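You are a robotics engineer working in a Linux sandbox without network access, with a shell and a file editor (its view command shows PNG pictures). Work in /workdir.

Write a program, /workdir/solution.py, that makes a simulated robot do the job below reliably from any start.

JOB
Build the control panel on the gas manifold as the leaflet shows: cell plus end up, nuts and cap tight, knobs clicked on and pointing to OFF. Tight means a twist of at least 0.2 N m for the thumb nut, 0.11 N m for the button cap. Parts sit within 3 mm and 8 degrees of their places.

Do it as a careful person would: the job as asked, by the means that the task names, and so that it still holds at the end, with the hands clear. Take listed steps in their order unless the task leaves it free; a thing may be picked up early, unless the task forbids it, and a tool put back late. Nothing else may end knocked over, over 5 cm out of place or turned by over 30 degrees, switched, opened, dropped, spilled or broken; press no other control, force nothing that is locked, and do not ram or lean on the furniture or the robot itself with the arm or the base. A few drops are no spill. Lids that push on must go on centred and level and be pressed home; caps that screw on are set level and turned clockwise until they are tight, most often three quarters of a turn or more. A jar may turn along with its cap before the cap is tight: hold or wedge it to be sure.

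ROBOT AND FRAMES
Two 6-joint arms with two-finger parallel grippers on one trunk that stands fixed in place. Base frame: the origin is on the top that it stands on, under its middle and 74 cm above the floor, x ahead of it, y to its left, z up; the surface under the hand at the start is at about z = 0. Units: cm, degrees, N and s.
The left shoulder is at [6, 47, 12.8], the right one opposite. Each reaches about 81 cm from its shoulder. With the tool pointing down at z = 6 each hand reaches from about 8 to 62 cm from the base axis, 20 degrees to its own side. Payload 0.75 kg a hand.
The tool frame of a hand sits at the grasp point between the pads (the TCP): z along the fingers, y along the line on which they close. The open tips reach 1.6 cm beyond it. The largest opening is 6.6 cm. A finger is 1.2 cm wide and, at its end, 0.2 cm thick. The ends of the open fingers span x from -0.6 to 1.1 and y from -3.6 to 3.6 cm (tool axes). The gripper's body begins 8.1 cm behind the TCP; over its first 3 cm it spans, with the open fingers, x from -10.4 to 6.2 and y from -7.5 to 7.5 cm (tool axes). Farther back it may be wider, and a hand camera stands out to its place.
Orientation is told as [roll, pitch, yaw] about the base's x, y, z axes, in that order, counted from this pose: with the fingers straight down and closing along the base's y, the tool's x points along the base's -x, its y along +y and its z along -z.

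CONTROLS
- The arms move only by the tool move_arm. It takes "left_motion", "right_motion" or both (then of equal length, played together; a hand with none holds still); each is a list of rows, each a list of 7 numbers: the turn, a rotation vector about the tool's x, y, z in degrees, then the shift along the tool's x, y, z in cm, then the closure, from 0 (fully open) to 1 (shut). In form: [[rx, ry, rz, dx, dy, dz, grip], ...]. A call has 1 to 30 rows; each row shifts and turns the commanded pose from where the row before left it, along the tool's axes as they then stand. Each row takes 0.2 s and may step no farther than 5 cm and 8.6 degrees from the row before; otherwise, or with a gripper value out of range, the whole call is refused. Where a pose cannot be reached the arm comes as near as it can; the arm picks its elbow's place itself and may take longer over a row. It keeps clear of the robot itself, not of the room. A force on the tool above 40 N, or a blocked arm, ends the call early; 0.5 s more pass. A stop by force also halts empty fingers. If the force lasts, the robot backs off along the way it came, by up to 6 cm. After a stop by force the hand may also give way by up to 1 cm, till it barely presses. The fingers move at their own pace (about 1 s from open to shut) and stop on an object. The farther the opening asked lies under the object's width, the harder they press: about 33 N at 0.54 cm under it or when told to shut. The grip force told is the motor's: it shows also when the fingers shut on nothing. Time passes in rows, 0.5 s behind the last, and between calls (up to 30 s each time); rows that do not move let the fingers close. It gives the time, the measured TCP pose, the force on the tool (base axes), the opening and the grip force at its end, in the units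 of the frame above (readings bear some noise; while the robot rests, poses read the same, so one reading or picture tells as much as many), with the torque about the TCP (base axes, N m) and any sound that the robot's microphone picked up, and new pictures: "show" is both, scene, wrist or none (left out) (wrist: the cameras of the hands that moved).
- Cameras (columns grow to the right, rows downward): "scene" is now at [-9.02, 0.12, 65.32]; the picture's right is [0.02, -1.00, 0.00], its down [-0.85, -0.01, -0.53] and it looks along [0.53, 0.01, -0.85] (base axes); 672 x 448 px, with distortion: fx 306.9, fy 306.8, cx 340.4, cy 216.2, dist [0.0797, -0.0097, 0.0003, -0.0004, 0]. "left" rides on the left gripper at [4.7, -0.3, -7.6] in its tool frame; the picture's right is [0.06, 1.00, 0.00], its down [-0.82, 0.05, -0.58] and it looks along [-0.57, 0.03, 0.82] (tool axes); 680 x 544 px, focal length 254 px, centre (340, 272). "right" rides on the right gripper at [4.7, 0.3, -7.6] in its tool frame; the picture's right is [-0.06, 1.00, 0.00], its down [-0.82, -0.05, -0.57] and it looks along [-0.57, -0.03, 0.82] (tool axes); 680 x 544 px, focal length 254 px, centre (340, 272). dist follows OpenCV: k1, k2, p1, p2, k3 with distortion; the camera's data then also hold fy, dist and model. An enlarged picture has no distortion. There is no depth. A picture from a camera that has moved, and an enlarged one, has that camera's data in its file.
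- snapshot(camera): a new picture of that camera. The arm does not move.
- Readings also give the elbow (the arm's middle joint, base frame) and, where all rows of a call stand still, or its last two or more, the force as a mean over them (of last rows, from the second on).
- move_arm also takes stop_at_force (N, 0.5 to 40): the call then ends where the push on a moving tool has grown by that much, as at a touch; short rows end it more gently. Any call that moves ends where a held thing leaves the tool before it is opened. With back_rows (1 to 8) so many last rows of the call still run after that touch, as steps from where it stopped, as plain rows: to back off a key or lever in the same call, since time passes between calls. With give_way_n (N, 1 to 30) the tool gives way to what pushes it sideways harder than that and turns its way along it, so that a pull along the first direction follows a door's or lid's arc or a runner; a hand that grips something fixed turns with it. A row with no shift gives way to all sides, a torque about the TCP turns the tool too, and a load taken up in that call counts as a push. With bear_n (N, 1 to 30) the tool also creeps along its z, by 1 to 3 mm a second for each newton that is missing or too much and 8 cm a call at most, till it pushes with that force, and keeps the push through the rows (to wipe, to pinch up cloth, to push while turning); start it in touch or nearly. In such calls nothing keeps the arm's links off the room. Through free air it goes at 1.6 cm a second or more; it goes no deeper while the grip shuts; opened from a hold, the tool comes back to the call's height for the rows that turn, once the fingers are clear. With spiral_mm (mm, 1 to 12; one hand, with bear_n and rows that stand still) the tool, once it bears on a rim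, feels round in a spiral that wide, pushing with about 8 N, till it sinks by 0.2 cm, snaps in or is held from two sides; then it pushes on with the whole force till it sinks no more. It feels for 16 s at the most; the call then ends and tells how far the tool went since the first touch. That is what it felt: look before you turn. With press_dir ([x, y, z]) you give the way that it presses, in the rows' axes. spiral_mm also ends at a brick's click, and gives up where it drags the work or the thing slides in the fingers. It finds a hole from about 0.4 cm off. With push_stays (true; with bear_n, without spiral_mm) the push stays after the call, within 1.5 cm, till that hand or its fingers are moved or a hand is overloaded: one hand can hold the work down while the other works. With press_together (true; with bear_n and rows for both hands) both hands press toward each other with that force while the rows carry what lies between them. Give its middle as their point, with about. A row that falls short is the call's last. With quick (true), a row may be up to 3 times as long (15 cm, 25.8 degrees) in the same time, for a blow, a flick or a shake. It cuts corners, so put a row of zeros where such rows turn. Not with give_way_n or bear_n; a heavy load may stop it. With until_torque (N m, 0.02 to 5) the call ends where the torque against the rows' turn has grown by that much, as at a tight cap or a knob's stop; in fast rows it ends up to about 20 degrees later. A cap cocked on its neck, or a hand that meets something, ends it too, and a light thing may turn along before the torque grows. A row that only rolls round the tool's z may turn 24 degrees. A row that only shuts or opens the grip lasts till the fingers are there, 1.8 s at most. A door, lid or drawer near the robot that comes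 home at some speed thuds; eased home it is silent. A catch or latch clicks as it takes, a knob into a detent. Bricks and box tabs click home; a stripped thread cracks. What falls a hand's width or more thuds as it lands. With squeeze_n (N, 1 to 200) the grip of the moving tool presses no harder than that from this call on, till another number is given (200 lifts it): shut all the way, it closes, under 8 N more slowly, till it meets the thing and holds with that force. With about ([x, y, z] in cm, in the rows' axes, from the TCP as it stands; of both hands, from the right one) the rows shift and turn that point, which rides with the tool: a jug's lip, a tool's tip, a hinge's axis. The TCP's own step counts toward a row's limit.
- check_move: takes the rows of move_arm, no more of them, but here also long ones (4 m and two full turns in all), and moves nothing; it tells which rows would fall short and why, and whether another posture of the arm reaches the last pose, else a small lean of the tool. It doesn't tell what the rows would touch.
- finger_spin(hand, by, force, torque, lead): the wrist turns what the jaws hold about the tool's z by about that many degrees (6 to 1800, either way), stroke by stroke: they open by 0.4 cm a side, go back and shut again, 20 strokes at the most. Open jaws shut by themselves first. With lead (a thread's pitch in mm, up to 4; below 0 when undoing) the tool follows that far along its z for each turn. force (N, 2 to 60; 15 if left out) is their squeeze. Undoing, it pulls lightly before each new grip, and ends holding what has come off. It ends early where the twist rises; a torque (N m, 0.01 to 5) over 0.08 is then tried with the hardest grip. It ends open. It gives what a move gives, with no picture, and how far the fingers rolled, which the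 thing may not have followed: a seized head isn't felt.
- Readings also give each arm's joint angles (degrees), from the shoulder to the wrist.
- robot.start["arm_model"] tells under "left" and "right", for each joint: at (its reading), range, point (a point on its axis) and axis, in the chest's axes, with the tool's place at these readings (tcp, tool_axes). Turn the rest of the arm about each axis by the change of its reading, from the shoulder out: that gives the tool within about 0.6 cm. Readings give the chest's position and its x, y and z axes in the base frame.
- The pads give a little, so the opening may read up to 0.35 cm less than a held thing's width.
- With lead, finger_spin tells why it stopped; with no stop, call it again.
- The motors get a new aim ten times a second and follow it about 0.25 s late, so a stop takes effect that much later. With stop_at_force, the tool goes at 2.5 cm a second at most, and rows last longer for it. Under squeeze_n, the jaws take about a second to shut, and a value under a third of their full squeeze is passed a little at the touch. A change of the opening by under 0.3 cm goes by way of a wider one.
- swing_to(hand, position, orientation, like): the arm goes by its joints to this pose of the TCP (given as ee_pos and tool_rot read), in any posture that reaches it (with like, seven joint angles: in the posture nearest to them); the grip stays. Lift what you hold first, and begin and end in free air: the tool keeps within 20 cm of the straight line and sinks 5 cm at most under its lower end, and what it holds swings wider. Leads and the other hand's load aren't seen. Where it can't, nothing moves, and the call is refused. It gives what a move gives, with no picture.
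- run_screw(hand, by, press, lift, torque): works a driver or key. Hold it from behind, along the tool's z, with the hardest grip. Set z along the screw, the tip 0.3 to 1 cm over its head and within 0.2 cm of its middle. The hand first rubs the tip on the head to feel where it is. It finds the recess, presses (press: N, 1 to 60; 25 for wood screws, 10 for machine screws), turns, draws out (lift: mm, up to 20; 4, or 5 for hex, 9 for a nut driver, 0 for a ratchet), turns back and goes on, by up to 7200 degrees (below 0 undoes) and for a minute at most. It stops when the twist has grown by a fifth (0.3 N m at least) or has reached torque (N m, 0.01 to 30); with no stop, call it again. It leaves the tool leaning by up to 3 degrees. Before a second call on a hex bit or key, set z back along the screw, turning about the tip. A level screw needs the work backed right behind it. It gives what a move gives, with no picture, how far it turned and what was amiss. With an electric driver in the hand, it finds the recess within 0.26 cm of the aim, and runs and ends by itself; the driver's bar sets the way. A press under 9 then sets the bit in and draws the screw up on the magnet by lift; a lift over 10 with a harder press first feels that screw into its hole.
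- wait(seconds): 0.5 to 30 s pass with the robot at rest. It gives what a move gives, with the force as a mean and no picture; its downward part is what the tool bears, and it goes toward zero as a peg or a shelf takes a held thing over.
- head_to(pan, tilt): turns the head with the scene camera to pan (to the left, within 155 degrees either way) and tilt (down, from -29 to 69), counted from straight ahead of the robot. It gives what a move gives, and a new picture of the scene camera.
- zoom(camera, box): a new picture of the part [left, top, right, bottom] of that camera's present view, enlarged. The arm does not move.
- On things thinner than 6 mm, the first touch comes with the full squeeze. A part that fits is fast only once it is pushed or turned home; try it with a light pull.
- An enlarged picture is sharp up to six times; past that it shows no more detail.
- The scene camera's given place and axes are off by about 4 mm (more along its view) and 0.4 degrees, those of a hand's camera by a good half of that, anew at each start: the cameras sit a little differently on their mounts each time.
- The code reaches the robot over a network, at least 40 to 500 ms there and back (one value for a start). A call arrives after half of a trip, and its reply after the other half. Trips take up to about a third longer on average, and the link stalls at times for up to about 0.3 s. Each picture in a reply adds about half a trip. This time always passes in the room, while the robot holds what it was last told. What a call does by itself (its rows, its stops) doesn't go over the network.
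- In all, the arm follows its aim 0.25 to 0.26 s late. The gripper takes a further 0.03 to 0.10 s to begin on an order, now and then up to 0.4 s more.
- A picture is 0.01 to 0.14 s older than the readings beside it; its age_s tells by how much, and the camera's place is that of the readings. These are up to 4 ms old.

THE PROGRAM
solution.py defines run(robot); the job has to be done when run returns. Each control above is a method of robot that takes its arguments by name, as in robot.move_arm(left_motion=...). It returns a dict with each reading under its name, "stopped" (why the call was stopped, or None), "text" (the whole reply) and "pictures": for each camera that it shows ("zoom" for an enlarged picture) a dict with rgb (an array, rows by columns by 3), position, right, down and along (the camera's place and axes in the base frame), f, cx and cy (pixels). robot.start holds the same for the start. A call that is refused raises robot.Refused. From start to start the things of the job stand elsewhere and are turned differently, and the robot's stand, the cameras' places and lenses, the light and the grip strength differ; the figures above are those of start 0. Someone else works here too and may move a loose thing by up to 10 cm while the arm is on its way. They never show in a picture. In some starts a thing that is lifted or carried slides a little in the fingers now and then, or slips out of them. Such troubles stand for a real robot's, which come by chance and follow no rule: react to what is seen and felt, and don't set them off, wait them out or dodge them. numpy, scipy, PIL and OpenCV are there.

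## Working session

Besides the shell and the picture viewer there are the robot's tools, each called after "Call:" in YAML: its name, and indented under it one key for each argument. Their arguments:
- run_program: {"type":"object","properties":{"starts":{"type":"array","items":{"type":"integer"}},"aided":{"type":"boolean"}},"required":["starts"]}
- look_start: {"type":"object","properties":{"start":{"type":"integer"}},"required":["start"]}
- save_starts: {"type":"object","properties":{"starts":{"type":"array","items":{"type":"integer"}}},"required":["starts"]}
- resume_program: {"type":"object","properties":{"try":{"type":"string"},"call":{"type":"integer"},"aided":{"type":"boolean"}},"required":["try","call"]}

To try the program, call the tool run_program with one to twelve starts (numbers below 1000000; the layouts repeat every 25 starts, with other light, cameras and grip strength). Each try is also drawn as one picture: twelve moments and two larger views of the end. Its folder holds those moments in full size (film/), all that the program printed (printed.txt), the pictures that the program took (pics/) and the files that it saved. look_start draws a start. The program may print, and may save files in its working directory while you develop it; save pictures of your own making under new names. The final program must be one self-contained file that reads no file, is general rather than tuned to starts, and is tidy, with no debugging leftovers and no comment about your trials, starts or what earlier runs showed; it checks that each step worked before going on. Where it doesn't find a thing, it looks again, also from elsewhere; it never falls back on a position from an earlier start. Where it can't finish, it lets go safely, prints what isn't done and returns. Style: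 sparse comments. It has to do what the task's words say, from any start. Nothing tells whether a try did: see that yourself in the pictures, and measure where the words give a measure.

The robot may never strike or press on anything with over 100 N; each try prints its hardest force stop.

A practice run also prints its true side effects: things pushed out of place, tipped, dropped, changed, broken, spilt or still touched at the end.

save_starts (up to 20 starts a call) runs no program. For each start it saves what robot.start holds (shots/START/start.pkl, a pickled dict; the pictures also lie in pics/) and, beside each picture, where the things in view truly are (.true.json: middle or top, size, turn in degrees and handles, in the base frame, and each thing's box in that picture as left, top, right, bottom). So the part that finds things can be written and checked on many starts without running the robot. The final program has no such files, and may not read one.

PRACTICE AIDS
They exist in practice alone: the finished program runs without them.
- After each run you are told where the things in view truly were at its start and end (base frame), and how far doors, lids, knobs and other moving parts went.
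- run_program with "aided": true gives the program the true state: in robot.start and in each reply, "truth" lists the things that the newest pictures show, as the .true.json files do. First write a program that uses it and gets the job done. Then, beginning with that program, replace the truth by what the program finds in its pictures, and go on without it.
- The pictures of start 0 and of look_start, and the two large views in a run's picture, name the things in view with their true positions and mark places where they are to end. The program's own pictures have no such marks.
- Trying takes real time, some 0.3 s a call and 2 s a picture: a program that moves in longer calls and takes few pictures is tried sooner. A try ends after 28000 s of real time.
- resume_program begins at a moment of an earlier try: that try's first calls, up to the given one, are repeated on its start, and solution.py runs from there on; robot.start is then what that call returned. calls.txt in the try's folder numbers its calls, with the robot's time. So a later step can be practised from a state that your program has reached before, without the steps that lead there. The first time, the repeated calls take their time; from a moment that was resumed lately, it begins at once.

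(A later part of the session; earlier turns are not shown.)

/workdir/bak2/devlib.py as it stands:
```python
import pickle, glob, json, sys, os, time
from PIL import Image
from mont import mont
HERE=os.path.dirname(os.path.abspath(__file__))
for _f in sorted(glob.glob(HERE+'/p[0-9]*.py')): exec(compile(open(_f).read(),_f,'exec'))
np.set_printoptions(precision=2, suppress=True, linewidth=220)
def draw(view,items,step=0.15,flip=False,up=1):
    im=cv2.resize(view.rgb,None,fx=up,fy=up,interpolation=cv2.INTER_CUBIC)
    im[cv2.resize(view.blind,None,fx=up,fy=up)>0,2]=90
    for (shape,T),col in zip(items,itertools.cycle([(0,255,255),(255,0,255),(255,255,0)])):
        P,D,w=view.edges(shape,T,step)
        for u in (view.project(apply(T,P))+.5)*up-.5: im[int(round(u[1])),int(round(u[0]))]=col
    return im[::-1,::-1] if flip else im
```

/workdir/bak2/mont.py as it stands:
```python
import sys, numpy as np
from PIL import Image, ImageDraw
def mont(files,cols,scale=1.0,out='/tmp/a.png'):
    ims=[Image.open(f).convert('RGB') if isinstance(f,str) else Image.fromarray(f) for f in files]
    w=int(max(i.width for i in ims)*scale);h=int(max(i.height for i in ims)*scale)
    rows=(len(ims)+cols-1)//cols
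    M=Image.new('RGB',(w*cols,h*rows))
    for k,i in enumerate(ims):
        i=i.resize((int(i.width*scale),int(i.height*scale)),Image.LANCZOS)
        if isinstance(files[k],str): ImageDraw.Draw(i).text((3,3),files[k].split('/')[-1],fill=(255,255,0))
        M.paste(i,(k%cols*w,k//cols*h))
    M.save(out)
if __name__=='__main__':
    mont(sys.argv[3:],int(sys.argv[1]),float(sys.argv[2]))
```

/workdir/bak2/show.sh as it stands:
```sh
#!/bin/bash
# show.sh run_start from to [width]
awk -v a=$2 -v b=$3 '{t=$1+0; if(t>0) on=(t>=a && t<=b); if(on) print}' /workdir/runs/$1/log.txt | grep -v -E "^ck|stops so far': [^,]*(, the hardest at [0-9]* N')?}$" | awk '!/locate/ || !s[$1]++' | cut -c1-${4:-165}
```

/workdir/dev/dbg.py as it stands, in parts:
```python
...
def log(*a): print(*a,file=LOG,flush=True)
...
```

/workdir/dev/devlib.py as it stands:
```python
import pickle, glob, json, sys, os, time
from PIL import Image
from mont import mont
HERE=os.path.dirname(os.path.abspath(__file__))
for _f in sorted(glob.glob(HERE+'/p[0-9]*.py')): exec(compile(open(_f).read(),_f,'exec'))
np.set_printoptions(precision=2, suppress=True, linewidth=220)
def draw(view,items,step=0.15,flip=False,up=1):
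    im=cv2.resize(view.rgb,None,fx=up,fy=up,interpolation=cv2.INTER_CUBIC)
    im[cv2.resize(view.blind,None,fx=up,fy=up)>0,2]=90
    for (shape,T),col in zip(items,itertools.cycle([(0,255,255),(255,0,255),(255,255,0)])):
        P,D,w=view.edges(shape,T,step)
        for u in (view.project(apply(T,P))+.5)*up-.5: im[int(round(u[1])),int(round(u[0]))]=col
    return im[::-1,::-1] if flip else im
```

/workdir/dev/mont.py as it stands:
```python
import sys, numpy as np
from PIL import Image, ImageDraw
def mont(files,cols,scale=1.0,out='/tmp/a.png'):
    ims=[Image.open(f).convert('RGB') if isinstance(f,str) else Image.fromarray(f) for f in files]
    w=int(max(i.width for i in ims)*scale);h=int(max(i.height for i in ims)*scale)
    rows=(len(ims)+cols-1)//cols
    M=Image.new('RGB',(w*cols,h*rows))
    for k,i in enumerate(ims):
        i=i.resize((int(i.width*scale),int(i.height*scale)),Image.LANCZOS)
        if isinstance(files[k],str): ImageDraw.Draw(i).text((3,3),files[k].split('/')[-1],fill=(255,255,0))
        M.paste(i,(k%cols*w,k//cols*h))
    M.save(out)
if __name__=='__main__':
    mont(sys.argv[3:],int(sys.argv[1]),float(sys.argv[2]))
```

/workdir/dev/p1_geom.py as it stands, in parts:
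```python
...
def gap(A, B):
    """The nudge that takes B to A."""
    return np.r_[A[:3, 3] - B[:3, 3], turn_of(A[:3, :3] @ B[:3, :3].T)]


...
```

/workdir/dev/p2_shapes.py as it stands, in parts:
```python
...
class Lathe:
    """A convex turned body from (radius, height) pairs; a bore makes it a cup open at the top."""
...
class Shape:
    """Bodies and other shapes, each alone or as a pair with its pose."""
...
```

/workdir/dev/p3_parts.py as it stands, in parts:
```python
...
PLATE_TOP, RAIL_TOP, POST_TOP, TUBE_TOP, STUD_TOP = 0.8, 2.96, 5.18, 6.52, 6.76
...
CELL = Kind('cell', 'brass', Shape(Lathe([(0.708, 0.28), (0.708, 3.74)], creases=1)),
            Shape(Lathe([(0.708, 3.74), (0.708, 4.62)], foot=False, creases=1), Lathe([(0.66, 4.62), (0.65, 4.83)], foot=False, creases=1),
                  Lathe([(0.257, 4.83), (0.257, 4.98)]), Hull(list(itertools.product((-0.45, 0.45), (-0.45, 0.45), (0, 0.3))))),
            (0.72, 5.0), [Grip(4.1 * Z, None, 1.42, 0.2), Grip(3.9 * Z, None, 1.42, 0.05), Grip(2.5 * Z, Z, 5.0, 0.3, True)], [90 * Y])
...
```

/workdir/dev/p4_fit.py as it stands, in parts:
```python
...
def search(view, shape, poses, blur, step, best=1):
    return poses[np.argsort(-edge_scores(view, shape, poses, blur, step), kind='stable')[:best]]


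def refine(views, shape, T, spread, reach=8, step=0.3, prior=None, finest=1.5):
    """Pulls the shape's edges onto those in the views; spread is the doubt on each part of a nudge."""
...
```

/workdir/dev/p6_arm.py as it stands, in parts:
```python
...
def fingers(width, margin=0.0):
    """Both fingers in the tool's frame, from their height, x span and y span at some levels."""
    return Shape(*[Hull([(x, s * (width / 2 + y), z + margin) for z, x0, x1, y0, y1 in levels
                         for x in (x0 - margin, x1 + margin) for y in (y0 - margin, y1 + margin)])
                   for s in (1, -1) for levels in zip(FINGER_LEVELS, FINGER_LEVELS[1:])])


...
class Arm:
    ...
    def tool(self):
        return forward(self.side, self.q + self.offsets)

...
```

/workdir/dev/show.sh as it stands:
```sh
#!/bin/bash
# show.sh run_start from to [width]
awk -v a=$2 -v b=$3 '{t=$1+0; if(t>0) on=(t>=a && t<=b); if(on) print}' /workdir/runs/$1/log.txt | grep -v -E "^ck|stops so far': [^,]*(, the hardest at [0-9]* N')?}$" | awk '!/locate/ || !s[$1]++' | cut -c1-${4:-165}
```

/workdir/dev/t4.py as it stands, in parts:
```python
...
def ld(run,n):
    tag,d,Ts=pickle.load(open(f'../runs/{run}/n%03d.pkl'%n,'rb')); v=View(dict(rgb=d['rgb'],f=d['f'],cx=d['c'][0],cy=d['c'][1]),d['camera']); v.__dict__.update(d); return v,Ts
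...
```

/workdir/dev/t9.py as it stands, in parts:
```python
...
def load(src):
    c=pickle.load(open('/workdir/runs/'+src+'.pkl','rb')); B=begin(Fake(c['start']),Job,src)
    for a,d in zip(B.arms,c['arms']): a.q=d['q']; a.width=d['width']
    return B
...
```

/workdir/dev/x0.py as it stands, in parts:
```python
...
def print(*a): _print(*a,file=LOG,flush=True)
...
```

```bash
cd /workdir/dev && for s in 16 7 9 6 25 27 28 29 30 33 35 36; do awk -v s=$s '/PLAN cell/{on=1; print s, $4, $(NF-1), $NF} /PLAN (button|valve|dial|knob|thumb|fascia)/{on=0} on && /hover/{h=$0} on && /lowered/{ if(h!="") print "    ", substr(h,18,44), "->", substr($0,19,70); h=""}' ../runs/025_start$s/log.txt; done | tr -s ' ' | cut -c1-140; grep -h "fitted knob" ../runs/025_start{30,33,29,36}/log.txt | cut -c1-90
```

```text
16 right lean 0
 [ 0.11 0.03 0.01 0.14 -0.37 0.04] [0.1 1 -> [ 0.01 0.02 4.26 0.41 -0.2 0.13] [ 1.8 0.1 10.4] 8
 [ 0.11 -0.01 -0.08 0.33 -0.66 -0.09] [0.8 1 -> [ 0.05 -0.02 4.28 -0.42 0.01 -0.26] [-1. -0.3 9. ] 4
 [ 0.16 -0.04 -0.01 -0.28 -0.36 -0.18] [0. 0 -> [-0. 0.05 4.28 0.55 -0.08 -0.16] [0.4 1.3 9.5] 6
16 right lean 0
 [-0. 0.09 -0.23 0.2 -0.51 0.14] [0.6 1 -> [-0.08 -0.09 1.02 -0.16 0.83 0.06] [-0.6 0.9 0.9] 18
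7 right lean 7
 [ 0.31 0.16 0.07 0.57 -1.09 -0.14] [-0.8 -> [ 0.08 0.06 4.32 -0.17 0.27 0.05] [-0.3 0.1 10.9] 4
 [ 0.32 0.11 -0.04 0.62 -1.18 0.05] [1.2 0 -> [-0.1 -0.05 1.01 -0.26 0.4 0.47] [0.8 0.1 1.2] 17
9 right lean 0
 [ 0.11 -0.15 -0.02 0.2 -0.71 -0.03] [1. 0 -> [-0.03 -0.03 1.01 -0.49 0.56 0.07] [ 0.3 -0.9 1.5] 17
6 right lean 0
 [ 0.13 0.03 -0.09 0.33 -0.29 0.02] [-0.6 -> [-0.09 -0.06 0.87 -0.3 0.17 -0.25] [ 0. -0.7 0.7] 16
25 right lean 0
 [ 0.02 0.02 -0.51 0.3 -0.63 0.12] [0.1 0 -> [-0.04 0.15 4.27 0.57 0.05 -0.14] [ 0.9 1.3 11.6] 4
 [ 0.18 -0.3 -0.59 0.09 -0.53 -0.16] [-0.1 -> [-0. 0.15 4.28 0.13 -0.34 -0.06] [ 1.7 1.8 12.3] 3
 [ 0.05 -0.18 -0.54 0.23 -0.56 -0.1 ] [0.2 1 -> [ 0. 0.11 4.28 0.2 -0.25 0.07] [-0.8 0. 8.6] 3
25 right lean 0
 [-0.19 -0.03 -0.62 0.07 -0.3 0.02] [ 0.7 -> [ 0.01 0.05 4.34 0.29 0.34 -0.07] [ 0.1 0.1 12.6] 3
 [-0. -0.23 -0.59 -0.1 -0.21 0.15] [0.8 0 -> [ 0.08 0.08 4.31 -0.67 0.22 -0.2 ] [ 0. -0.4 11.3] 5
 [-0.09 -0.37 -0.63 -0.12 -0.26 -0.25] [0.7 0 -> [-0.02 0.04 4.28 0.43 -0.4 0.03] [-0.4 -0.9 10.9] 4
25 right lean 0
 [-0.16 -0.24 -0.73 -0.12 -0.37 0. ] [-0.2 -> [ 0.03 -0.01 4.21 0.43 -0.04 -0.02] [-0.4 -0.4 7.6] 4
 [ 0.03 -0.39 -0.72 -0.1 -0.29 -0.08] [ 0.5 -> [ 0.03 -0.01 4.21 -0.06 -0.55 0.37] [ 0.1 0.9 13.6] 5
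 [ 0.01 -0.32 -0.62 -0.16 -0.49 0.1 ] [0.8 1 -> [-0. -0.03 4.26 -0.02 0.19 -0.12] [-0.3 1.1 10.7] 4
25 right lean 0
 [ 0.2 -0.27 -0.72 0.09 -0.24 -0.62] [-0.9 -> [ 0.04 0.08 4.24 -0.53 0.26 0.28] [ 0.1 0.1 11.1] 6
 [ 0.17 -0.2 -1.04 -0.05 -0.43 0.03] [-0.7 -> [-0.09 0.02 0.99 0.59 -0.18 -0.03] [ 1.1 -0.6 0.3] 18
27 right lean 0
 [ 0.09 -0.01 0.17 0.62 -0.17 0.19] [-0.9 -> [ 0.14 -0.07 4.29 -0.76 -0.22 -0.38] [ 0.2 -1.6 8.6] 4
 [ 0.09 -0.13 0.02 0.47 -0.41 0. ] [-0.1 -> [ 0.02 -0.04 1.01 -0.58 0.25 -0.07] [0.1 0.6 1.9] 16
28 right lean 0
 [-0.06 -0.01 -0.07 0.32 -0.31 0.14] [ 0.3 -> [ 0.06 0.04 4.27 -0.41 0.51 -0.07] [-1.2 -0.9 13.1] 4
 [-0.05 -0.05 0.01 0.47 -0.58 -0.04] [0.1 0 -> [ 0.19 0.14 4.23 -0.25 0.37 0.01] [ 0.6 0.6 14.7] 4
 [-0.06 0.01 0.04 0.62 -0.6 0.11] [1.1 0 -> [-0.13 -0.06 0.83 -0.61 0.9 0.16] [-1.6 -1.8 2. ] 16
29 right lean 0
 [-0.27 0.31 -0.2 0.06 0.07 0.42] [1.2 1 -> [-0.04 0.02 1.08 0.25 0.48 -0.47] [-1.6 0. 2.3] 17
30 left lean 7
30 right lean 0
 [-0.03 0.04 0.01 0.55 -0.83 0.27] [-0.2 -> [-0.03 -0.04 0.98 -0.32 0.75 -0.16] [ 0.3 -0.2 1.8] 17
33 right lean 0
 [ 0.2 0.18 0.09 0.7 -0.56 -0.27] [1.2 0 -> [ 0.04 -0.02 4.24 -0.49 0.2 0.2 ] [0.9 0.9 8.3] 3
 [ 0.25 0.07 0.1 0.37 -0.51 -0.28] [1.1 0 -> [ 0.09 -0.01 4.24 0.17 -0.51 -0.27] [-0.7 -0.5 10.8] 8
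 [ 0.06 0.22 0.04 0.54 -0.65 -0.17] [0.4 1 -> [-0.03 0.11 4.25 -0.05 0.42 -0.08] [ 0.8 0.9 11.5] 4
33 right lean 0
 [-0. 0.23 -0.1 0.43 -0.59 0.01] [1.3 1 -> [-0.05 -0.08 1.12 0.09 0.66 -0.16] [0.6 0.2 1.4] 17
35 right lean 0
 [-0.06 0.03 0.33 0.52 -0.76 0.14] [0.2 0 -> [-0.14 -0.01 0.97 -0.14 0.88 0.11] [-0.3 0. 1.3] 16
36 right lean 0
 [ 0.08 0.07 0.16 0.49 -0.39 -0.16] [1.4 1 -> [ 0.02 0.13 4.23 -0.02 0.38 -0.2 ] [-0.6 0. 12.9] 4
 [-0.02 0. 0.15 0.54 -0.36 0.1 ] [0.3 1 -> [-0.08 -0.07 1.14 -0.34 0.3 0.03] [0.2 0.9 1.4] 16
1067.3 #123 fitted knob 0.85 [-0.13 -0.04  0.12 -1.5   0.46  0.03]
1119.6 #132 fitted knob 0.89 [-0.12  0.06  0.1   0.87  2.03 -1.22]
1218.2 #146 fitted knob 0.88 [ 0.02 -0.02  0.04 -0.03  0.45  4.38]
1274.1 #155 fitted knob 0.83 [ 0.   -0.04  0.05 -0.48 -0.65 -0.77]
1054.4 #124 fitted knob 0.89 [ 0.   -0.01 -0.01 -0.57 -0.5  -0.71]
1100.2 #133 fitted knob 0.89 [ 0.01  0.06 -0.   -0.36 -0.28 -0.7 ]
1144.6 #142 fitted knob 0.93 [ 0.01 -0.03  0.04  0.37 -0.11 -1.19]
1236.4 #156 fitted knob 0.92 [ 0.09  0.12 -0.01 -0.06 -0.04  3.48]
1130.2 #132 fitted knob 0.95 [ 0.08  0.08  0.01 -0.16 -0.15  1.22]
1180.8 #142 fitted knob 0.91 [-0.07  0.2   0.11  1.23 -0.73 -0.64]
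1246.7 #151 fitted knob 0.98 [ 0.08  0.01  0.07  0.73  0.12 -1.78]
1308.6 #160 fitted knob 0.96 [ 0.02  0.08  0.07  0.13 -0.06  0.7 ]
1123.9 #139 fitted knob 0.89 [-0.16  0.06  0.12  1.14  0.1  -0.11]
1168.3 #148 fitted knob 0.96 [-0.09  0.04  0.04 -1.   -0.23 -0.51]
1290.2 #165 fitted knob 0.95 [-0.08  0.04 -0.01 -0.07 -0.21  2.03]
1547.7 #197 fitted knob 0.95 [-0.02 -0.06 -0.01  0.34  0.26 -0.21]
```

```bash
cd /workdir/dev && ./show.sh 025_start33 1240 1400 130 | grep -E "#|PLAN" | head -24; python3 - <<'EOF'
import json,glob
f=sorted(glob.glob('/workdir/shots/0/**/*.true.json',recursive=True))
print(f[:3])
d=json.load(open(f[0]))
print(str(d)[:1500])
EOF
```

```text
1243.3     PLAN cell right [ 36.42 -40.83   2.5 ] 1.0 -> None cost 0.1 width 1.42 lean 0
1246.2 #157 look cell 1.64 [ 0.36 -0.65  0.13  0.   -0.    0.  ]
1249.4 #158 look cell 1.65 [ 0.01 -0.05 -0.12  0.   -0.   -0.03]
1255.1 #159 hand 0.92 [ 0.01  0.06  0.   -0.69 -0.3  -0.04] 1.28
1260.1 #160 hand 0.91 [ 0.   -0.01 -0.    0.11 -0.03  0.01] 1.28
1260.1 #161 site 0.7 [ 0.04  0.02  0.03  0.01 -0.27  0.12]
1265.6 #162 hand 0.92 [ 0.06 -0.    0.01  0.02  0.78 -0.01] 1.28
1270.0 #163 hand 0.91 [-0.04 -0.01 -0.05  0.09 -0.75  0.01] 1.28
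1275.2 #164 hand 0.92 [-0.02 -0.01  0.04  0.09 -0.08  0.01] 1.28
1275.2 #165 site 0.69 [ 0.05 -0.01  0.04  0.   -0.25  0.11]
1280.7 #166 hand 0.9 [ 0.07  0.    0.01  0.01  0.79 -0.  ] 1.28
1295.5 #167 hand 0.91 [-0.05 -0.01 -0.03  0.12 -0.7   0.01] 1.28
1300.9 #168 hand 0.91 [-0.   -0.01  0.02  0.15  0.04  0.01] 1.28
1300.9 #169 site 0.7 [ 0.05 -0.01  0.02  0.   -0.23  0.1 ]
1306.4 #170 hand 0.9 [ 0.06  0.    0.01 -0.05  0.79 -0.  ] 1.28
1311.9 #171 hand 0.9 [-0.04 -0.01 -0.07  0.09 -0.75  0.01] 1.28
1319.7 #172 hand 0.91 [-0.02 -0.01  0.05  0.09 -0.    0.01] 1.28
1329.8 #173 look cell 1.57 [ -0.05  -0.13   0.04   0.    -0.   -30.02]
1337.6 #174 scene
1337.6     PLAN cell right [ 27.93 -17.9    2.5 ] 1.0 -> None cost 0.1 width 1.42 lean 0
1346.0 #175 look cell 1.5 [-0.08 -0.17  0.08  0.    0.   -0.  ]
1349.3 #176 look cell 1.64 [ 0.   -0.06 -0.09  0.    0.    0.  ]
1356.3 #177 hand 0.91 [-0.02  0.06  0.01 -0.71 -0.35  0.01] 1.28
1360.3 #178 hand 0.9 [-0.   -0.01  0.01  0.12  0.05 -0.  ] 1.28
['/workdir/shots/0/pics/000_left.true.json', '/workdir/shots/0/pics/000_right.true.json', '/workdir/shots/0/pics/000_scene.true.json']
{'time_s': 0.0, 'things': [{'name': 'panel fascia', 'centre': [14.6, -3.3, 0.9], 'size': [40.8, 6.0, 1.8], 'yaw': -97.0, 'tilt': 0, 'foot_top_z': [0.0, 1.8]}, {'name': 'gas valve', 'centre': [29.7, -10.2, 2.6], 'size': [2.4, 3.8, 5.2], 'yaw': 29.0, 'tilt': 0, 'foot_top_z': [0.0, 5.2], 'box': [68, 64, 130, 107]}, {'name': 'dial ring', 'centre': [48.1, -1.5, 0.6], 'size': [4.8, 4.8, 1.2], 'yaw': -49.0, 'tilt': 0, 'foot_top_z': [0.0, 1.2], 'box': [252, 252, 260, 269]}, {'name': 'gas valve', 'centre': [45.7, -28.6, 2.6], 'size': [2.4, 3.8, 5.2], 'yaw': -113.0, 'tilt': 0, 'foot_top_z': [0.0, 5.2], 'box': [0, 214, 26, 248]}, {'name': 'dial ring', 'centre':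 [28.7, 38.8, 0.6], 'size': [4.8, 4.8, 1.2], 'yaw': 140.0, 'tilt': 0, 'foot_top_z': [0.0, 1.2], 'box': [573, 86, 634, 140]}, {'name': 'gas valve', 'centre': [48.4, -10.0, 2.6], 'size': [2.4, 3.8, 5.2], 'yaw': -171.0, 'tilt': 0, 'foot_top_z': [0.0, 5.2]}, {'name': 'dial ring', 'centre': [59.1, 33.2, 0.6], 'size': [4.8, 4.8, 1.2], 'yaw': -121.0, 'tilt': 0, 'foot_top_z': [0.0, 1.2], 'box': [442, 312, 450, 330]}, {'name': 'gas valve', 'centre': [42.1, -38.2, 2.6], 'size': [2.4, 3.8, 5.2], 'yaw': -78.0, 'tilt': 0, 'foot_top_z': [0.0, 5.2]}, {'name': 'dial ring', 'centre': [17.1, 22.0, 0.6], 'size': [4.8, 4.8, 1.2], 'yaw': 159.0, 'tilt': 0, 'foot_top_z': [0.0, 1.2]}, {'name': 'igniter cell', 'centre': [52.5, -39.4, 2.5], 'size': [1.4, 1.4, 5.0], 'yaw': 121.0, 'tilt': 0, 'foot_top_z': [0.0, 5.1]}, {'name': 'valve knob', 'centre': [48.1, 
```

```bash
cd /workdir/runs/025_start33 && python3 /workdir/dev/mont.py 2 1 n160.jpg n161.jpg n162.jpg n163.jpg; cat /workdir/dev/p4_fit.py
```

```text
# ---------------------------------------------------------------- fitting shapes to pictures

class View:
    """A picture with its camera's pose; `blind` marks the pixels that the robot covers."""

    def __init__(self, picture, camera=None):
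        rgb = picture['rgb']
        self.f, self.c = picture['f'], np.array([picture['cx'], picture['cy']])
        if 'dist' in picture:
            K = np.array([[self.f, 0, self.c[0]], [0, picture['fy'], self.c[1]], [0, 0, 1]])
            flat = np.array([[self.f, 0, self.c[0]], [0, self.f, self.c[1]], [0, 0, 1]])
            rgb = cv2.undistort(rgb, K, np.array(picture['dist'], float), None, flat)
        self.rgb = rgb
        self.size = np.array(rgb.shape[1::-1])
        self.camera = camera_of(picture) if camera is None else camera
        self.blind = np.zeros(rgb.shape[:2], np.uint8)
        self.cover, self.maps, self.mat = [], {}, None
        r, g, b = cv2.split(cv2.GaussianBlur(rgb.astype(np.float32), (0, 0), 0.7))
        self.tones = cv2.merge([(r + g + b) / 3, 1.6 * (r - g), 0.8 * (g - b)])

    @property
    def eye(self):
        return self.camera[:3, 3]

    def seen_from(self, frame):
        """The same view with its poses told in another frame."""
        view = copy.copy(self)
        view.camera, view.cover = inv(frame) @ self.camera, [(shape, inv(frame) @ T) for shape, T in self.cover]
        return view

    def project(self, P):
        Q = apply(inv(self.camera), P)
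        return Q[..., :2] / np.maximum(Q[..., 2:], 0.3) * self.f + self.c

    def ray(self, uv):
        uv = np.asarray(uv, float)
        return unit(np.concatenate([(uv - self.c) / self.f, np.ones_like(uv[..., :1])], -1)) @ self.camera[:3, :3].T

    def on_level(self, uv, z):
        d = self.ray(uv)
        return self.eye + d * (z - self.eye[2]) / np.minimum(d[..., 2:], -0.02)

    def scale_at(self, p):
        return self.f / max(apply(inv(self.camera), p)[2], 2.0)

    def shows(self, uv, margin=3):
        return ((uv >= margin) & (uv < self.size - 1 - margin)).all(-1)

    def edges(self, shape, T, step):
        """The shape's edge samples that this view shows, in the shape's frame."""
        P, D, w = shape.edges(apply(inv(T), self.eye), step)
        W = apply(T, P)
        keep = self.shows(self.project(W)) & (apply(inv(self.camera), W)[:, 2] > 2) & ~self.hidden(W)
        return P[keep], D[keep], w[keep]

    def add_cover(self, items):
        self.cover = self.cover + [(shape, T) for shape, T in items if self.shows(self.project(apply(T, shape.cloud(0.6)))).any()]
        self.maps.pop('known', None)

    def hidden(self, P):
        return np.any([np.zeros(len(P), bool)] + [shape.hides(apply(inv(T), P), apply(inv(T), self.eye)) for shape, T in self.cover], 0)

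    def sample(self, image, P):
        """The image's values where the points appear, and zero outside it."""
        uv = self.project(P)
        u, v = np.moveaxis(np.clip(np.round(uv), 0, self.size - 1).astype(int), -1, 0)
        return image[v, u] * self.shows(uv)

    def normals(self, W, D):
        uv = self.project(W)
        along = unit(self.project(W + 0.02 * D) - uv)
        return uv, along[:, ::-1] * (1, -1)

    def nearest_edges(self, uv, normal, window):
        """The offset of the likeliest edge along each normal, and how clear it is (0 to 1)."""
        offsets = np.arange(-int(2 * window) - 3, int(2 * window) + 4)
        along = normal[:, ::-1] * (1, -1)
        tones = 0
        for side in (-1.5, 0, 1.5):
            at = ((uv + side * along)[:, None] + offsets[:, None] * normal[:, None]).astype(np.float32)
            tones = tones + cv2.remap(self.tones, at, None, cv2.INTER_LINEAR, borderMode=cv2.BORDER_REPLICATE) / 3
        slope = norm(tones[:, 2:] - tones[:, :-2], axis=-1)
        before, here, after = slope[:, :-2], slope[:, 1:-1], slope[:, 2:]
        strength = here / (tones[:, 2:-2, 0] + 14)
        clear = strength ** 2 / (strength ** 2 + 0.012) * ((here >= before) & (here >= after))
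        k = (clear * strength ** 0.3 * np.exp(-0.5 * (offsets[2:-2] / window) ** 2)).argmax(1)
        a, b, c, clear = (values[np.arange(len(k)), k] for values in (before, here, after, clear))
        return offsets[2:-2][k] + np.clip(0.5 * (a - c) / np.minimum(a - 2 * b + c, -1e-6), -0.5, 0.5), clear

    def silhouette(self, shape, T, step=0.4):
        mask = np.zeros(self.rgb.shape[:2], np.uint8)
        for P in shape.skins(step):
            cv2.fillConvexPoly(mask, cv2.convexHull((8 * self.project(apply(T, P))).astype(np.int32)), 1, shift=3)
        return mask

    def known(self):
        """Marks the pixels that show the robot or other known things."""
        if 'known' not in self.maps:
            masks = [self.silhouette(shape, T, 0.6) for shape, T in self.cover]
            self.maps['known'] = cv2.dilate(np.max([self.blind, *masks], 0), np.ones((3, 3), np.uint8)) > 0
        return self.maps['known']

    def colours(self):
        """Soft masks of the parts' colours, judged against the mat's."""
        if 'colours' not in self.maps:
            r, g, b = cv2.split(np.log((cv2.GaussianBlur(self.rgb.astype(np.float32), (0, 0), 1) + 4) / self.mat))
            light, red, yellow = (r + g + b) / 3, r - g, g - b
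            green = (np.abs(red) < 0.05) & (np.abs(yellow) < 0.06) & (light > -0.9)
            if green.mean() > 0.03:
                light -= np.percentile(light[green], 60)

            def over(x, level, width):
                return np.clip((x - level) / width + 0.5, 0, 1)

            plain = over(0.12, yellow, 0.1) * over(red, 0.1, 0.08) * over(0.5, red, 0.1)
            self.maps['colours'] = {
                'brass': over(yellow, 0.42, 0.12) * over(red, 0.15, 0.1), 'red': over(red, 0.7, 0.2) * over(0.3, yellow, 0.2),
                'blue': over(-yellow - red / 2, 0.36, 0.15), 'black': plain * over(-0.42, light, 0.25),
                'steel': plain * over(light, -0.7, 0.25) * over(0.02, yellow, 0.06)}
        return self.maps['colours']

    def edge_maps(self, blur):
        """Soft maps of where edges of eight directions lie."""
        if blur in self.maps:
            return self.maps[blur]
        tones = cv2.GaussianBlur(self.tones, (0, 0), max(0.6, blur / 3))
        gain = max(1, blur / 3) / 4 / (tones[..., :1] + 14)
        gx, gy = (cv2.Sobel(tones, cv2.CV_32F, *d) * gain for d in ((1, 0), (0, 1)))
        size = np.sqrt((gx * gx + gy * gy).sum(-1)) + 1e-6
        maps = []
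        for a in np.arange(8) * np.pi / 8:
            share = ((np.float32(np.cos(a)) * gx + np.float32(np.sin(a)) * gy) ** 2).sum(-1) / size ** 2
            strength = cv2.GaussianBlur(share ** 4 * size ** 2 / (size ** 2 + 0.012), (0, 0), blur / 2)
            maps.append(strength - cv2.blur(strength, (int(6 * blur) | 1,) * 2))
        self.maps[blur] = np.array(maps) * (self.blind == 0)
        return self.maps[blur]


def camera_of(picture):
    axes = np.array([picture['right'], picture['down'], picture['along']]).T
    return pose(picture['position'], Rotation.from_matrix(axes).as_matrix())


def mat_colour(picture):
    rgb = picture['rgb'].reshape(-1, 3).astype(np.float32) + 4
    green = rgb[:, 1] / np.sqrt(rgb[:, 0] * rgb[:, 2])
    return np.median(rgb[(green > np.percentile(green, 90)) & (rgb[:, 1] > 50)], 0)


class Fit:
    """A fitted pose, the share of its edges that were found, and the information on its nudge."""

    def __init__(self, T, share=0.0, count=0, information=None):
        self.T, self.share, self.count, self.information = T, share, count, information


def edge_scores(view, shape, poses, blur, step):
    """How well the shape's edges lie on the picture's at each pose; all poses are near the first."""
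    P, D, w = view.edges(shape, poses[0], step)
    maps = view.edge_maps(blur)
    scores = []
    for chunk in np.array_split(poses, len(poses) // 400 + 1):
        uv = view.project(apply_each(chunk, P))
        d = view.project(apply_each(chunk, P + 0.02 * D)) - uv
        k = np.round(np.arctan2(d[..., 1], d[..., 0]) * 8 / np.pi + 4).astype(int) % 8
        u, v = np.moveaxis(np.clip(np.round(uv), 0, view.size - 1).astype(int), -1, 0)
        scores.append((maps[k, v, u] * view.shows(uv)) @ w)
    return np.concatenate(scores)


def search(view, shape, poses, blur, step, best=1):
    return poses[np.argsort(-edge_scores(view, shape, poses, blur, step), kind='stable')[:best]]


def refine(views, shape, T, spread, reach=8, step=0.3, prior=None, finest=1.5):
    """Pulls the shape's edges onto those in the views; spread is the doubt on each part of a nudge."""
    prior = T if prior is None else prior
    stiffness = np.diag(1 / np.square(np.maximum(spread, 1e-4)))
    for window in np.geomspace(max(reach, finest), finest, 7):
        rows, found, total = [], 0.0, 0.0
        for view in views:
            P, D, w = view.edges(shape, T, step)
            if not len(P):
                continue
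            uv, n = view.normals(apply(T, P), D @ T[:3, :3].T)
            at, clear = view.nearest_edges(uv, n, window)
            rows.append((view, P, n, uv + at[:, None] * n, w * clear))
            found += (w * (clear > 0.2) * (np.abs(at) < 1.2 * finest)).sum()
            total += w.sum()
        if total < 6:
            return Fit(prior)
        for _ in range(3):
            H, slope = np.zeros((6, 6)), np.zeros(6)
            for view, P, n, target, w in rows:
                W = apply(T, P)
                Q = apply(inv(view.camera), W)
                miss = ((view.project(W) - target) * n).sum(1)
                pull = np.c_[n, -(n * Q[:, :2]).sum(1) / Q[:, 2]] * view.f / Q[:, 2:] @ view.camera[:3, :3].T
                J = np.c_[pull, np.radians(np.cross(W - T[:3, 3], pull))]
                weight = w / (1 + (miss / (0.6 * window)) ** 2) ** 2 * min(1, 40 / w.sum().clip(1)) / (0.5 * window) ** 2
                H += J.T @ (J * weight[:, None])
                slope += J.T @ (weight * miss)
            T = nudged(T, -np.linalg.solve(H + stiffness, slope + stiffness @ gap(T, prior)))
    return Fit(T, found / total, total, H)


def grid(T, spans, steps):
    """T itself, then nudges of it on a grid."""
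    axes = [np.arange(-int(s / d), int(s / d) + 1) * d for s, d in zip(spans, steps)]
    v = np.r_[np.zeros((1, 6)), np.stack(np.meshgrid(*axes), -1).reshape(-1, 6)]
    poses = np.tile(T, (len(v), 1, 1))
    poses[:, :3, 3] += v[:, :3]
    poses[:, :3, :3] = turn(v[:, 3:]) @ T[:3, :3]
    return poses
```

View /tmp/a.png

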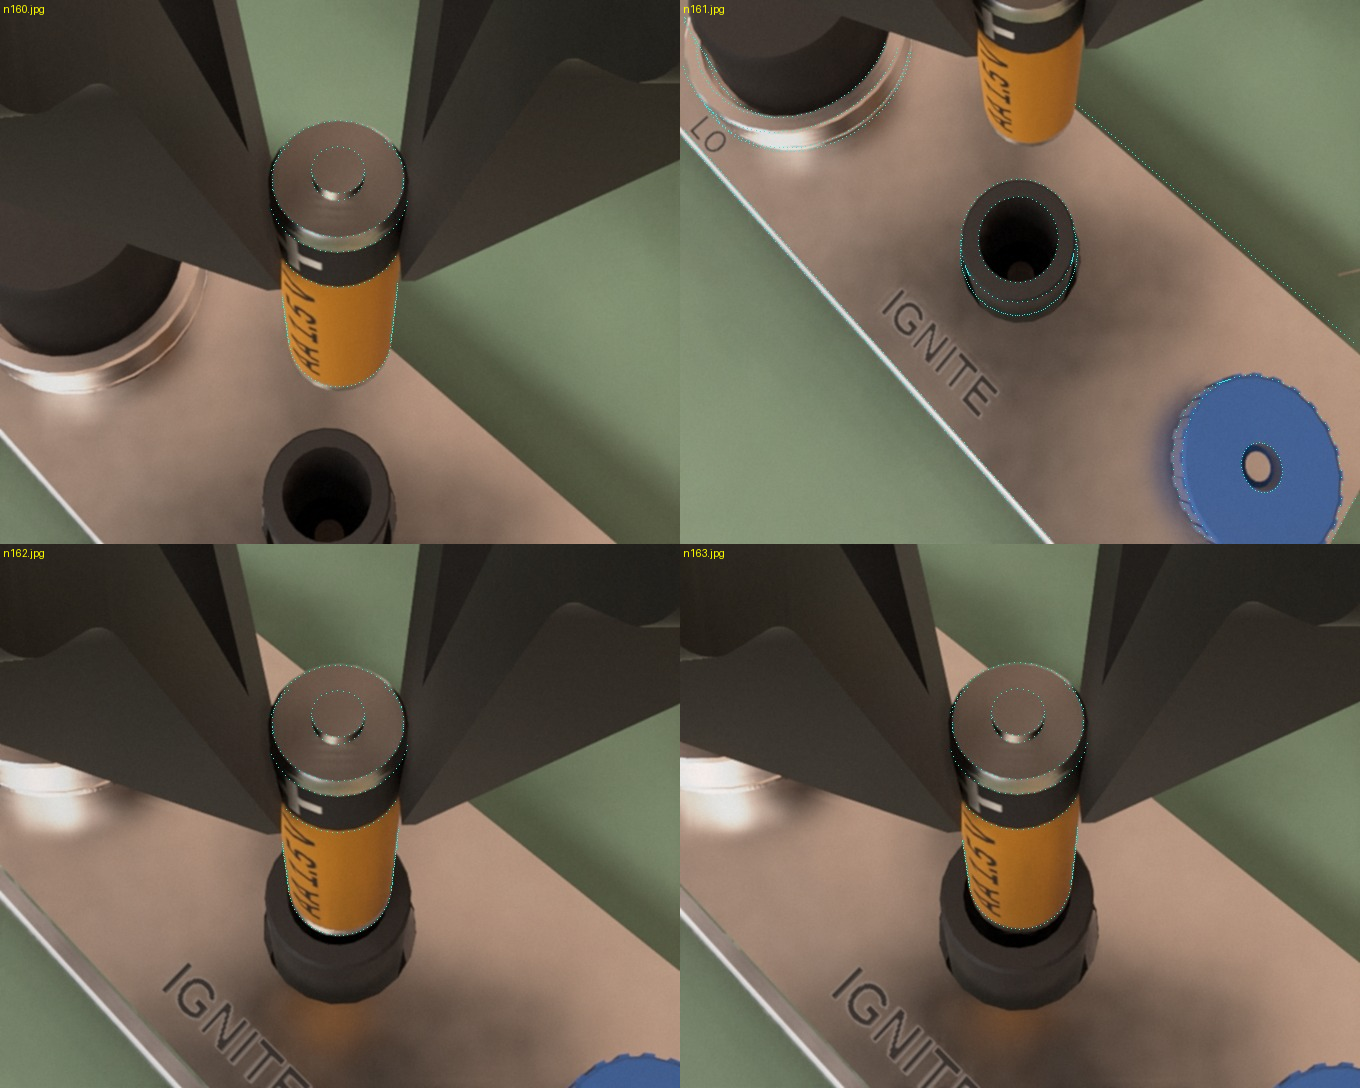

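```bash
cd /workdir/dev && cat t4.py | head -20; sed -n 1,207p p2_shapes.py | grep -n -A42 "^class Lathe" | head -70
```

```text
from devlib import *
def ld(run,n):
    tag,d,Ts=pickle.load(open(f'../runs/{run}/n%03d.pkl'%n,'rb')); v=View(dict(rgb=d['rgb'],f=d['f'],cx=d['c'][0],cy=d['c'][1]),d['camera']); v.__dict__.update(d); return v,Ts
if __name__=='__main__':
  ims=[]
  for n in(5,12,19,28,22,23):
    v,Ts=ld('012_start2',n); g=(255*(v.rgb/255.)**.6).astype(np.uint8)[::-1,::-1]; ims.append(g[60:500,120:560])
  mont(ims,3,1)
65:class Lathe:
66-    """A convex turned body from (radius, height) pairs; a bore makes it a cup open at the top."""
67-
68-    def __init__(self, profile, bore=None, foot=True, rim=True, creases=0.4, flat=-np.inf):
69-        self.profile, self.bore, self.foot, self.rim, self.creases, self.flat = profile, bore, foot, rim, creases, flat
70-        r = max(profile)[0]
71-        self.bounds = (-r, -r, profile[0][1]), (r, r, profile[-1][1])
72-        a = np.linspace(0, 2 * np.pi, 16, endpoint=False)
73-        N, b = [[Z, -Z]], [[profile[-1][1] - 0.02, -profile[0][1] - 0.02]]
74-        for (r0, z0), (r1, z1) in zip(profile, profile[1:]):
75-            slope = (r1 - r0) / (z1 - z0)
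76-            N.append(np.c_[np.cos(a), np.sin(a), np.full(16, -slope)])
77-            b.append(np.full(16, 0.98 * r0 - 0.02 - slope * z0))
78-        self.planes = np.concatenate(N), np.concatenate(b)
79-
80-    def edges(self, e, step):
81-        found = []
82-        slopes = [(r1 - r0) / (z1 - z0) for (r0, z0), (r1, z1) in zip(self.profile, self.profile[1:])]
83-        for i, (r, z) in enumerate(self.profile):
84-            if i == 0 and not self.foot:
85-                continue
86-            P, T = circle((0, 0, z), r, step)
87-            sight, radial = e - P, P * (1, 1, 0) / r
88-            below = -sight[:, 2] if i == 0 else (sight * (radial - slopes[i - 1] * Z)).sum(1)
89-            above = sight[:, 2] if i == len(slopes) else (sight * (radial - slopes[i] * Z)).sum(1)
90-            rim, crease = below * above <= 0, (below > 0) & (above > 0)
91-            found += [(P[rim], T[rim], 1.0), (P[crease], T[crease], self.creases)]
92-        for (r0, z0), (r1, z1), slope in zip(self.profile, self.profile[1:], slopes):
93-            c = (r0 + slope * (e[2] - z0)) / max(np.hypot(e[0], e[1]), 1e-6)
94-            if abs(c) < 1 and z1 - z0 > step:
95-                for a in np.arctan2(e[1], e[0]) + np.arccos(c) * np.array([1, -1]):
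96-                    d = np.array([np.cos(a), np.sin(a), 0])
97-                    found.append((*line(r0 * d + z0 * Z, r1 * d + z1 * Z, step), 1.0))
98-        if self.bore and self.rim and e[2] > self.profile[-1][1]:
99-            found.append((*circle((0, 0, self.profile[-1][1]), self.bore, step), 0.8))
100-        return [(P[P[:, 0] > self.flat], T[P[:, 0] > self.flat], w) for P, T, w in found if w]
101-
102-    def hides(self, P, e):
103-        hidden = blocks(self.planes, P, e)
104-        top = self.profile[-1][1]
105-        if self.bore and e[2] > top:
106-            through = P + (e - P) * ((top - P[:, 2]) / (e[2] - P[:, 2] + 1e-9))[:, None]
107-            hidden &= np.maximum(norm(through[:, :2], axis=1), norm(P[:, :2], axis=1)) > self.bore
```

```bash
cd /workdir/dev && cat > t24.py <<'EOF'
from t4 import *
import re
RIM=Shape(Lathe([(1.075,5.6-2.2),(1.075,TUBE_TOP-2.2)],bore=0.75,foot=False))
def vec(s): return np.array([float(x) for x in s.split()])
ims=[]
for run in sorted(glob.glob('../runs/025_start*')):
    run=run.split('/')[-1]; on=False; L=open(f'../runs/{run}/log.txt').read().split('\n')
    for i,l in enumerate(L):
        if ' PLAN ' in l: on='PLAN cell' in l
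        if on and ' hover ' in l:
            ns=[int(re.search(r'#(\d+)',x)[1]) for x in (L[i-2],L[i-1],[x for x in L[i+1:i+5] if ' hand ' in x][0])]
            ok=vec(re.search(r'lowered \[(.*?)\]',[x for x in L[i+1:i+5] if 'lowered' in x][0])[1])[2]<2
            v,(seen,)=ld(run,ns[0]); hv,(load,)=ld(run,ns[1]); v.cover=[(CELL.shape,v.tool@load)]
            out=[]
            f=refine([v],RIM,seen,[.2,.2,.001,.01,.01,.01],8,.05); out.append(gap(f.T,seen)[:2]@v.tool[:2,:2])
            f3=refine([v],RIM,seen,[.2,.2,.2,.01,.01,.01],8,.05)
            for n in ns[1:]:
                w,(load,)=ld(run,n); w.camera=w.tool@w.camera; w.cover=[(CELL.shape,w.tool@load),(fingers(1.3,.07),w.tool)]
                g=refine([w],RIM,seen,[.2,.2,.001,.01,.01,.01],10,.05); out.append(gap(g.T,seen)[:2]@v.tool[:2,:2])
                if n==ns[2] and len(ims)<12 and not ok: ims.append(draw(w,[(RIM,g.T),(CELL.shape,w.tool@load)],.08,True)[250:500,210:470])
            c=w.tool@load
            print(run[4:],'OK' if ok else '--','site/hover/contact rim',*out,'%.2f'%g.share,'z3 %.2f'%gap(f3.T,seen)[2],'cell',gap(c,seen)[:2]@v.tool[:2,:2],'z %.2f'%gap(c,seen)[2],'cell-rim',gap(c,g.T)[:2]@v.tool[:2,:2])
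mont(ims,4,1.3)
EOF
python3 t24.py | tr -s ' '
```

```text
start16 -- site/hover/contact rim [0. 0.] [0.07 0.01] [0.12 0.01] 0.92 z3 0.04 cell [-0.05 0.01] z 4.26 cell-rim [-0.18 0. ]
start16 -- site/hover/contact rim [ 0. -0.] [ 0.05 -0. ] [0.1 0.01] 0.89 z3 0.02 cell [-0.06 -0.03] z 4.29 cell-rim [-0.16 -0.04]
start16 -- site/hover/contact rim [0.01 0. ] [ 0.08 -0. ] [ 0.09 -0.02] 0.91 z3 0.02 cell [-0.02 0.05] z 4.32 cell-rim [-0.12 0.07]
start16 OK site/hover/contact rim [0.01 0. ] [ 0.08 -0.02] [0.04 0.02] 0.58 z3 0.03 cell [0.07 0.02] z 0.99 cell-rim [ 0.03 -0. ]
start25 -- site/hover/contact rim [ 0.01 -0. ] [0.07 0.03] [0.09 0.04] 0.87 z3 0.05 cell [-0.13 0.14] z 4.36 cell-rim [-0.22 0.1 ]
start25 -- site/hover/contact rim [ 0.01 -0.02] [0.07 0.01] [0.12 0.02] 0.88 z3 0.06 cell [-0.05 0.13] z 4.35 cell-rim [-0.17 0.11]
start25 -- site/hover/contact rim [ 0.02 -0.03] [ 0.1 -0.05] [ 0.07 -0.04] 0.87 z3 0.03 cell [-0.07 0.06] z 4.37 cell-rim [-0.14 0.1 ]
start25 -- site/hover/contact rim [ 0.03 -0. ] [0.07 0.02] [0.1 0.05] 0.91 z3 0.10 cell [-0.06 0.06] z 4.37 cell-rim [-0.17 0.01]
start25 -- site/hover/contact rim [ 0.02 -0.01] [0.1 0. ] [ 0.12 -0.01] 0.87 z3 0.07 cell [-0.05 0.03] z 4.36 cell-rim [-0.17 0.04]
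start25 -- site/hover/contact rim [ 0.03 -0.03] [ 0.09 -0.05] [ 0.1 -0.06] 0.88 z3 0.06 cell [-0.07 0.03] z 4.35 cell-rim [-0.17 0.09]
start25 -- site/hover/contact rim [-0.01 -0.02] [0.06 0. ] [ 0.09 -0.03] 0.94 z3 -0.01 cell [-0.05 -0.01] z 4.26 cell-rim [-0.14 0.02]
start25 -- site/hover/contact rim [-0.02 -0.03] [ 0.05 -0.03] [ 0.06 -0.05] 0.92 z3 -0.00 cell [-0.07 -0.03] z 4.25 cell-rim [-0.13 0.02]
start25 -- site/hover/contact rim [-0.01 -0.02] [ 0.06 -0.03] [ 0.09 -0.04] 0.92 z3 -0.02 cell [-0.07 -0.02] z 4.27 cell-rim [-0.16 0.02]
start25 -- site/hover/contact rim [0.01 0.01] [ 0.09 -0.01] [0.1 0.01] 0.84 z3 0.00 cell [-0.11 0.04] z 4.30 cell-rim [-0.21 0.03]
start25 OK site/hover/contact rim [-0. -0.] [0.07 0. ] [ 0.07 -0.01] 0.85 z3 0.01 cell [0.03 0.07] z 1.05 cell-rim [-0.04 0.07]
start27 -- site/hover/contact rim [0. 0.] [0.06 0.02] [ 0.08 -0. ] 0.85 z3 0.04 cell [ 0.02 -0.16] z 4.31 cell-rim [-0.07 -0.16]
start27 OK site/hover/contact rim [ 0.02 -0.07] [ 0.06 -0.04] [-0.03 -0.03] 0.67 z3 0.13 cell [ 0.05 -0.05] z 1.02 cell-rim [ 0.07 -0.03]
start28 -- site/hover/contact rim [ 0. -0.01] [ 0.06 -0.03] [ 0.06 -0.05] 0.92 z3 0.02 cell [-0.07 -0.04] z 4.33 cell-rim [-0.14 0.02]
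start28 -- site/hover/contact rim [ 0. -0.01] [ 0.1 -0.02] [ 0.1 -0.04] 0.93 z3 0.00 cell [-0.22 -0.05] z 4.28 cell-rim [-0.31 -0. ]
start28 OK site/hover/contact rim [0. 0.01] [ 0.09 -0.02] [ 0.09 -0.01] 0.58 z3 0.02 cell [0.1 0.04] z 0.83 cell-rim [0.01 0.04]
start29 OK site/hover/contact rim [0. 0.] [0.05 0.01] [ 0.07 -0.01] 0.83 z3 -0.02 cell [0. 0.04] z 1.09 cell-rim [-0.07 0.05]
start30 OK site/hover/contact rim [ 0.01 -0.01] [ 0.08 -0.04] [ 0.07 -0.03] 0.61 z3 -0.02 cell [ 0.04 -0. ] z 1.03 cell-rim [-0.03 0.03]
start33 -- site/hover/contact rim [ 0.01 -0.01] [ 0.05 -0.05] [ 0.06 -0.04] 0.88 z3 -0.04 cell [-0.06 -0.08] z 4.30 cell-rim [-0.12 -0.04]
start33 -- site/hover/contact rim [ 0.01 -0.01] [ 0.06 -0.01] [ 0.05 -0. ] 0.76 z3 -0.06 cell [-0.1 -0.09] z 4.24 cell-rim [-0.15 -0.09]
start33 -- site/hover/contact rim [ 0.01 -0.01] [ 0.02 -0.02] [ 0.05 -0. ] 0.88 z3 -0.08 cell [-0.07 0.06] z 4.31 cell-rim [-0.12 0.06]
start33 OK site/hover/contact rim [0.01 0. ] [0.04 0.01] [ 0.06 -0.04] 0.67 z3 -0.04 cell [ 0.05 -0.04] z 1.12 cell-rim [-0.02 -0. ]
start35 OK site/hover/contact rim [0.04 0.01] [0.07 0.01] [0.06 0.03] 0.55 z3 -0.08 cell [0.04 0.06] z 0.92 cell-rim [-0.02 0.02]
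start36 -- site/hover/contact rim [0.03 0.01] [ 0.08 -0. ] [0.12 0. ] 0.93 z3 -0.05 cell [-0.12 -0.02] z 4.25 cell-rim [-0.24 -0.02]
start36 OK site/hover/contact rim [0.03 0.01] [ 0.1 -0.02] [ 0.1 -0.04] 0.55 z3 -0.07 cell [ 0.09 -0.03] z 1.11 cell-rim [-0.01 0.01]
start6 OK site/hover/contact rim [-0. -0.] [ 0.05 -0.01] [0.06 0.11] 0.50 z3 0.03 cell [0.1 0.02] z 0.83 cell-rim [ 0.05 -0.09]
start7 -- site/hover/contact rim [-0. 0.] [ 0.06 -0.02] [ 0.07 -0.03] 0.90 z3 -0.05 cell [-0.14 -0.03] z 4.30 cell-rim [-0.21 0. ]
start7 OK site/hover/contact rim [0. 0.] [0.06 0.01] [ 0.07 -0.03] 0.84 z3 -0.03 cell [ 0.03 -0.02] z 0.97 cell-rim [-0.04 0.01]
start9 OK site/hover/contact rim [ 0.01 -0.01] [ 0.04 -0.03] [ 0.06 -0.06] 0.73 z3 -0.00 cell [ 0.09 -0.04] z 0.94 cell-rim [0.03 0.02]
```

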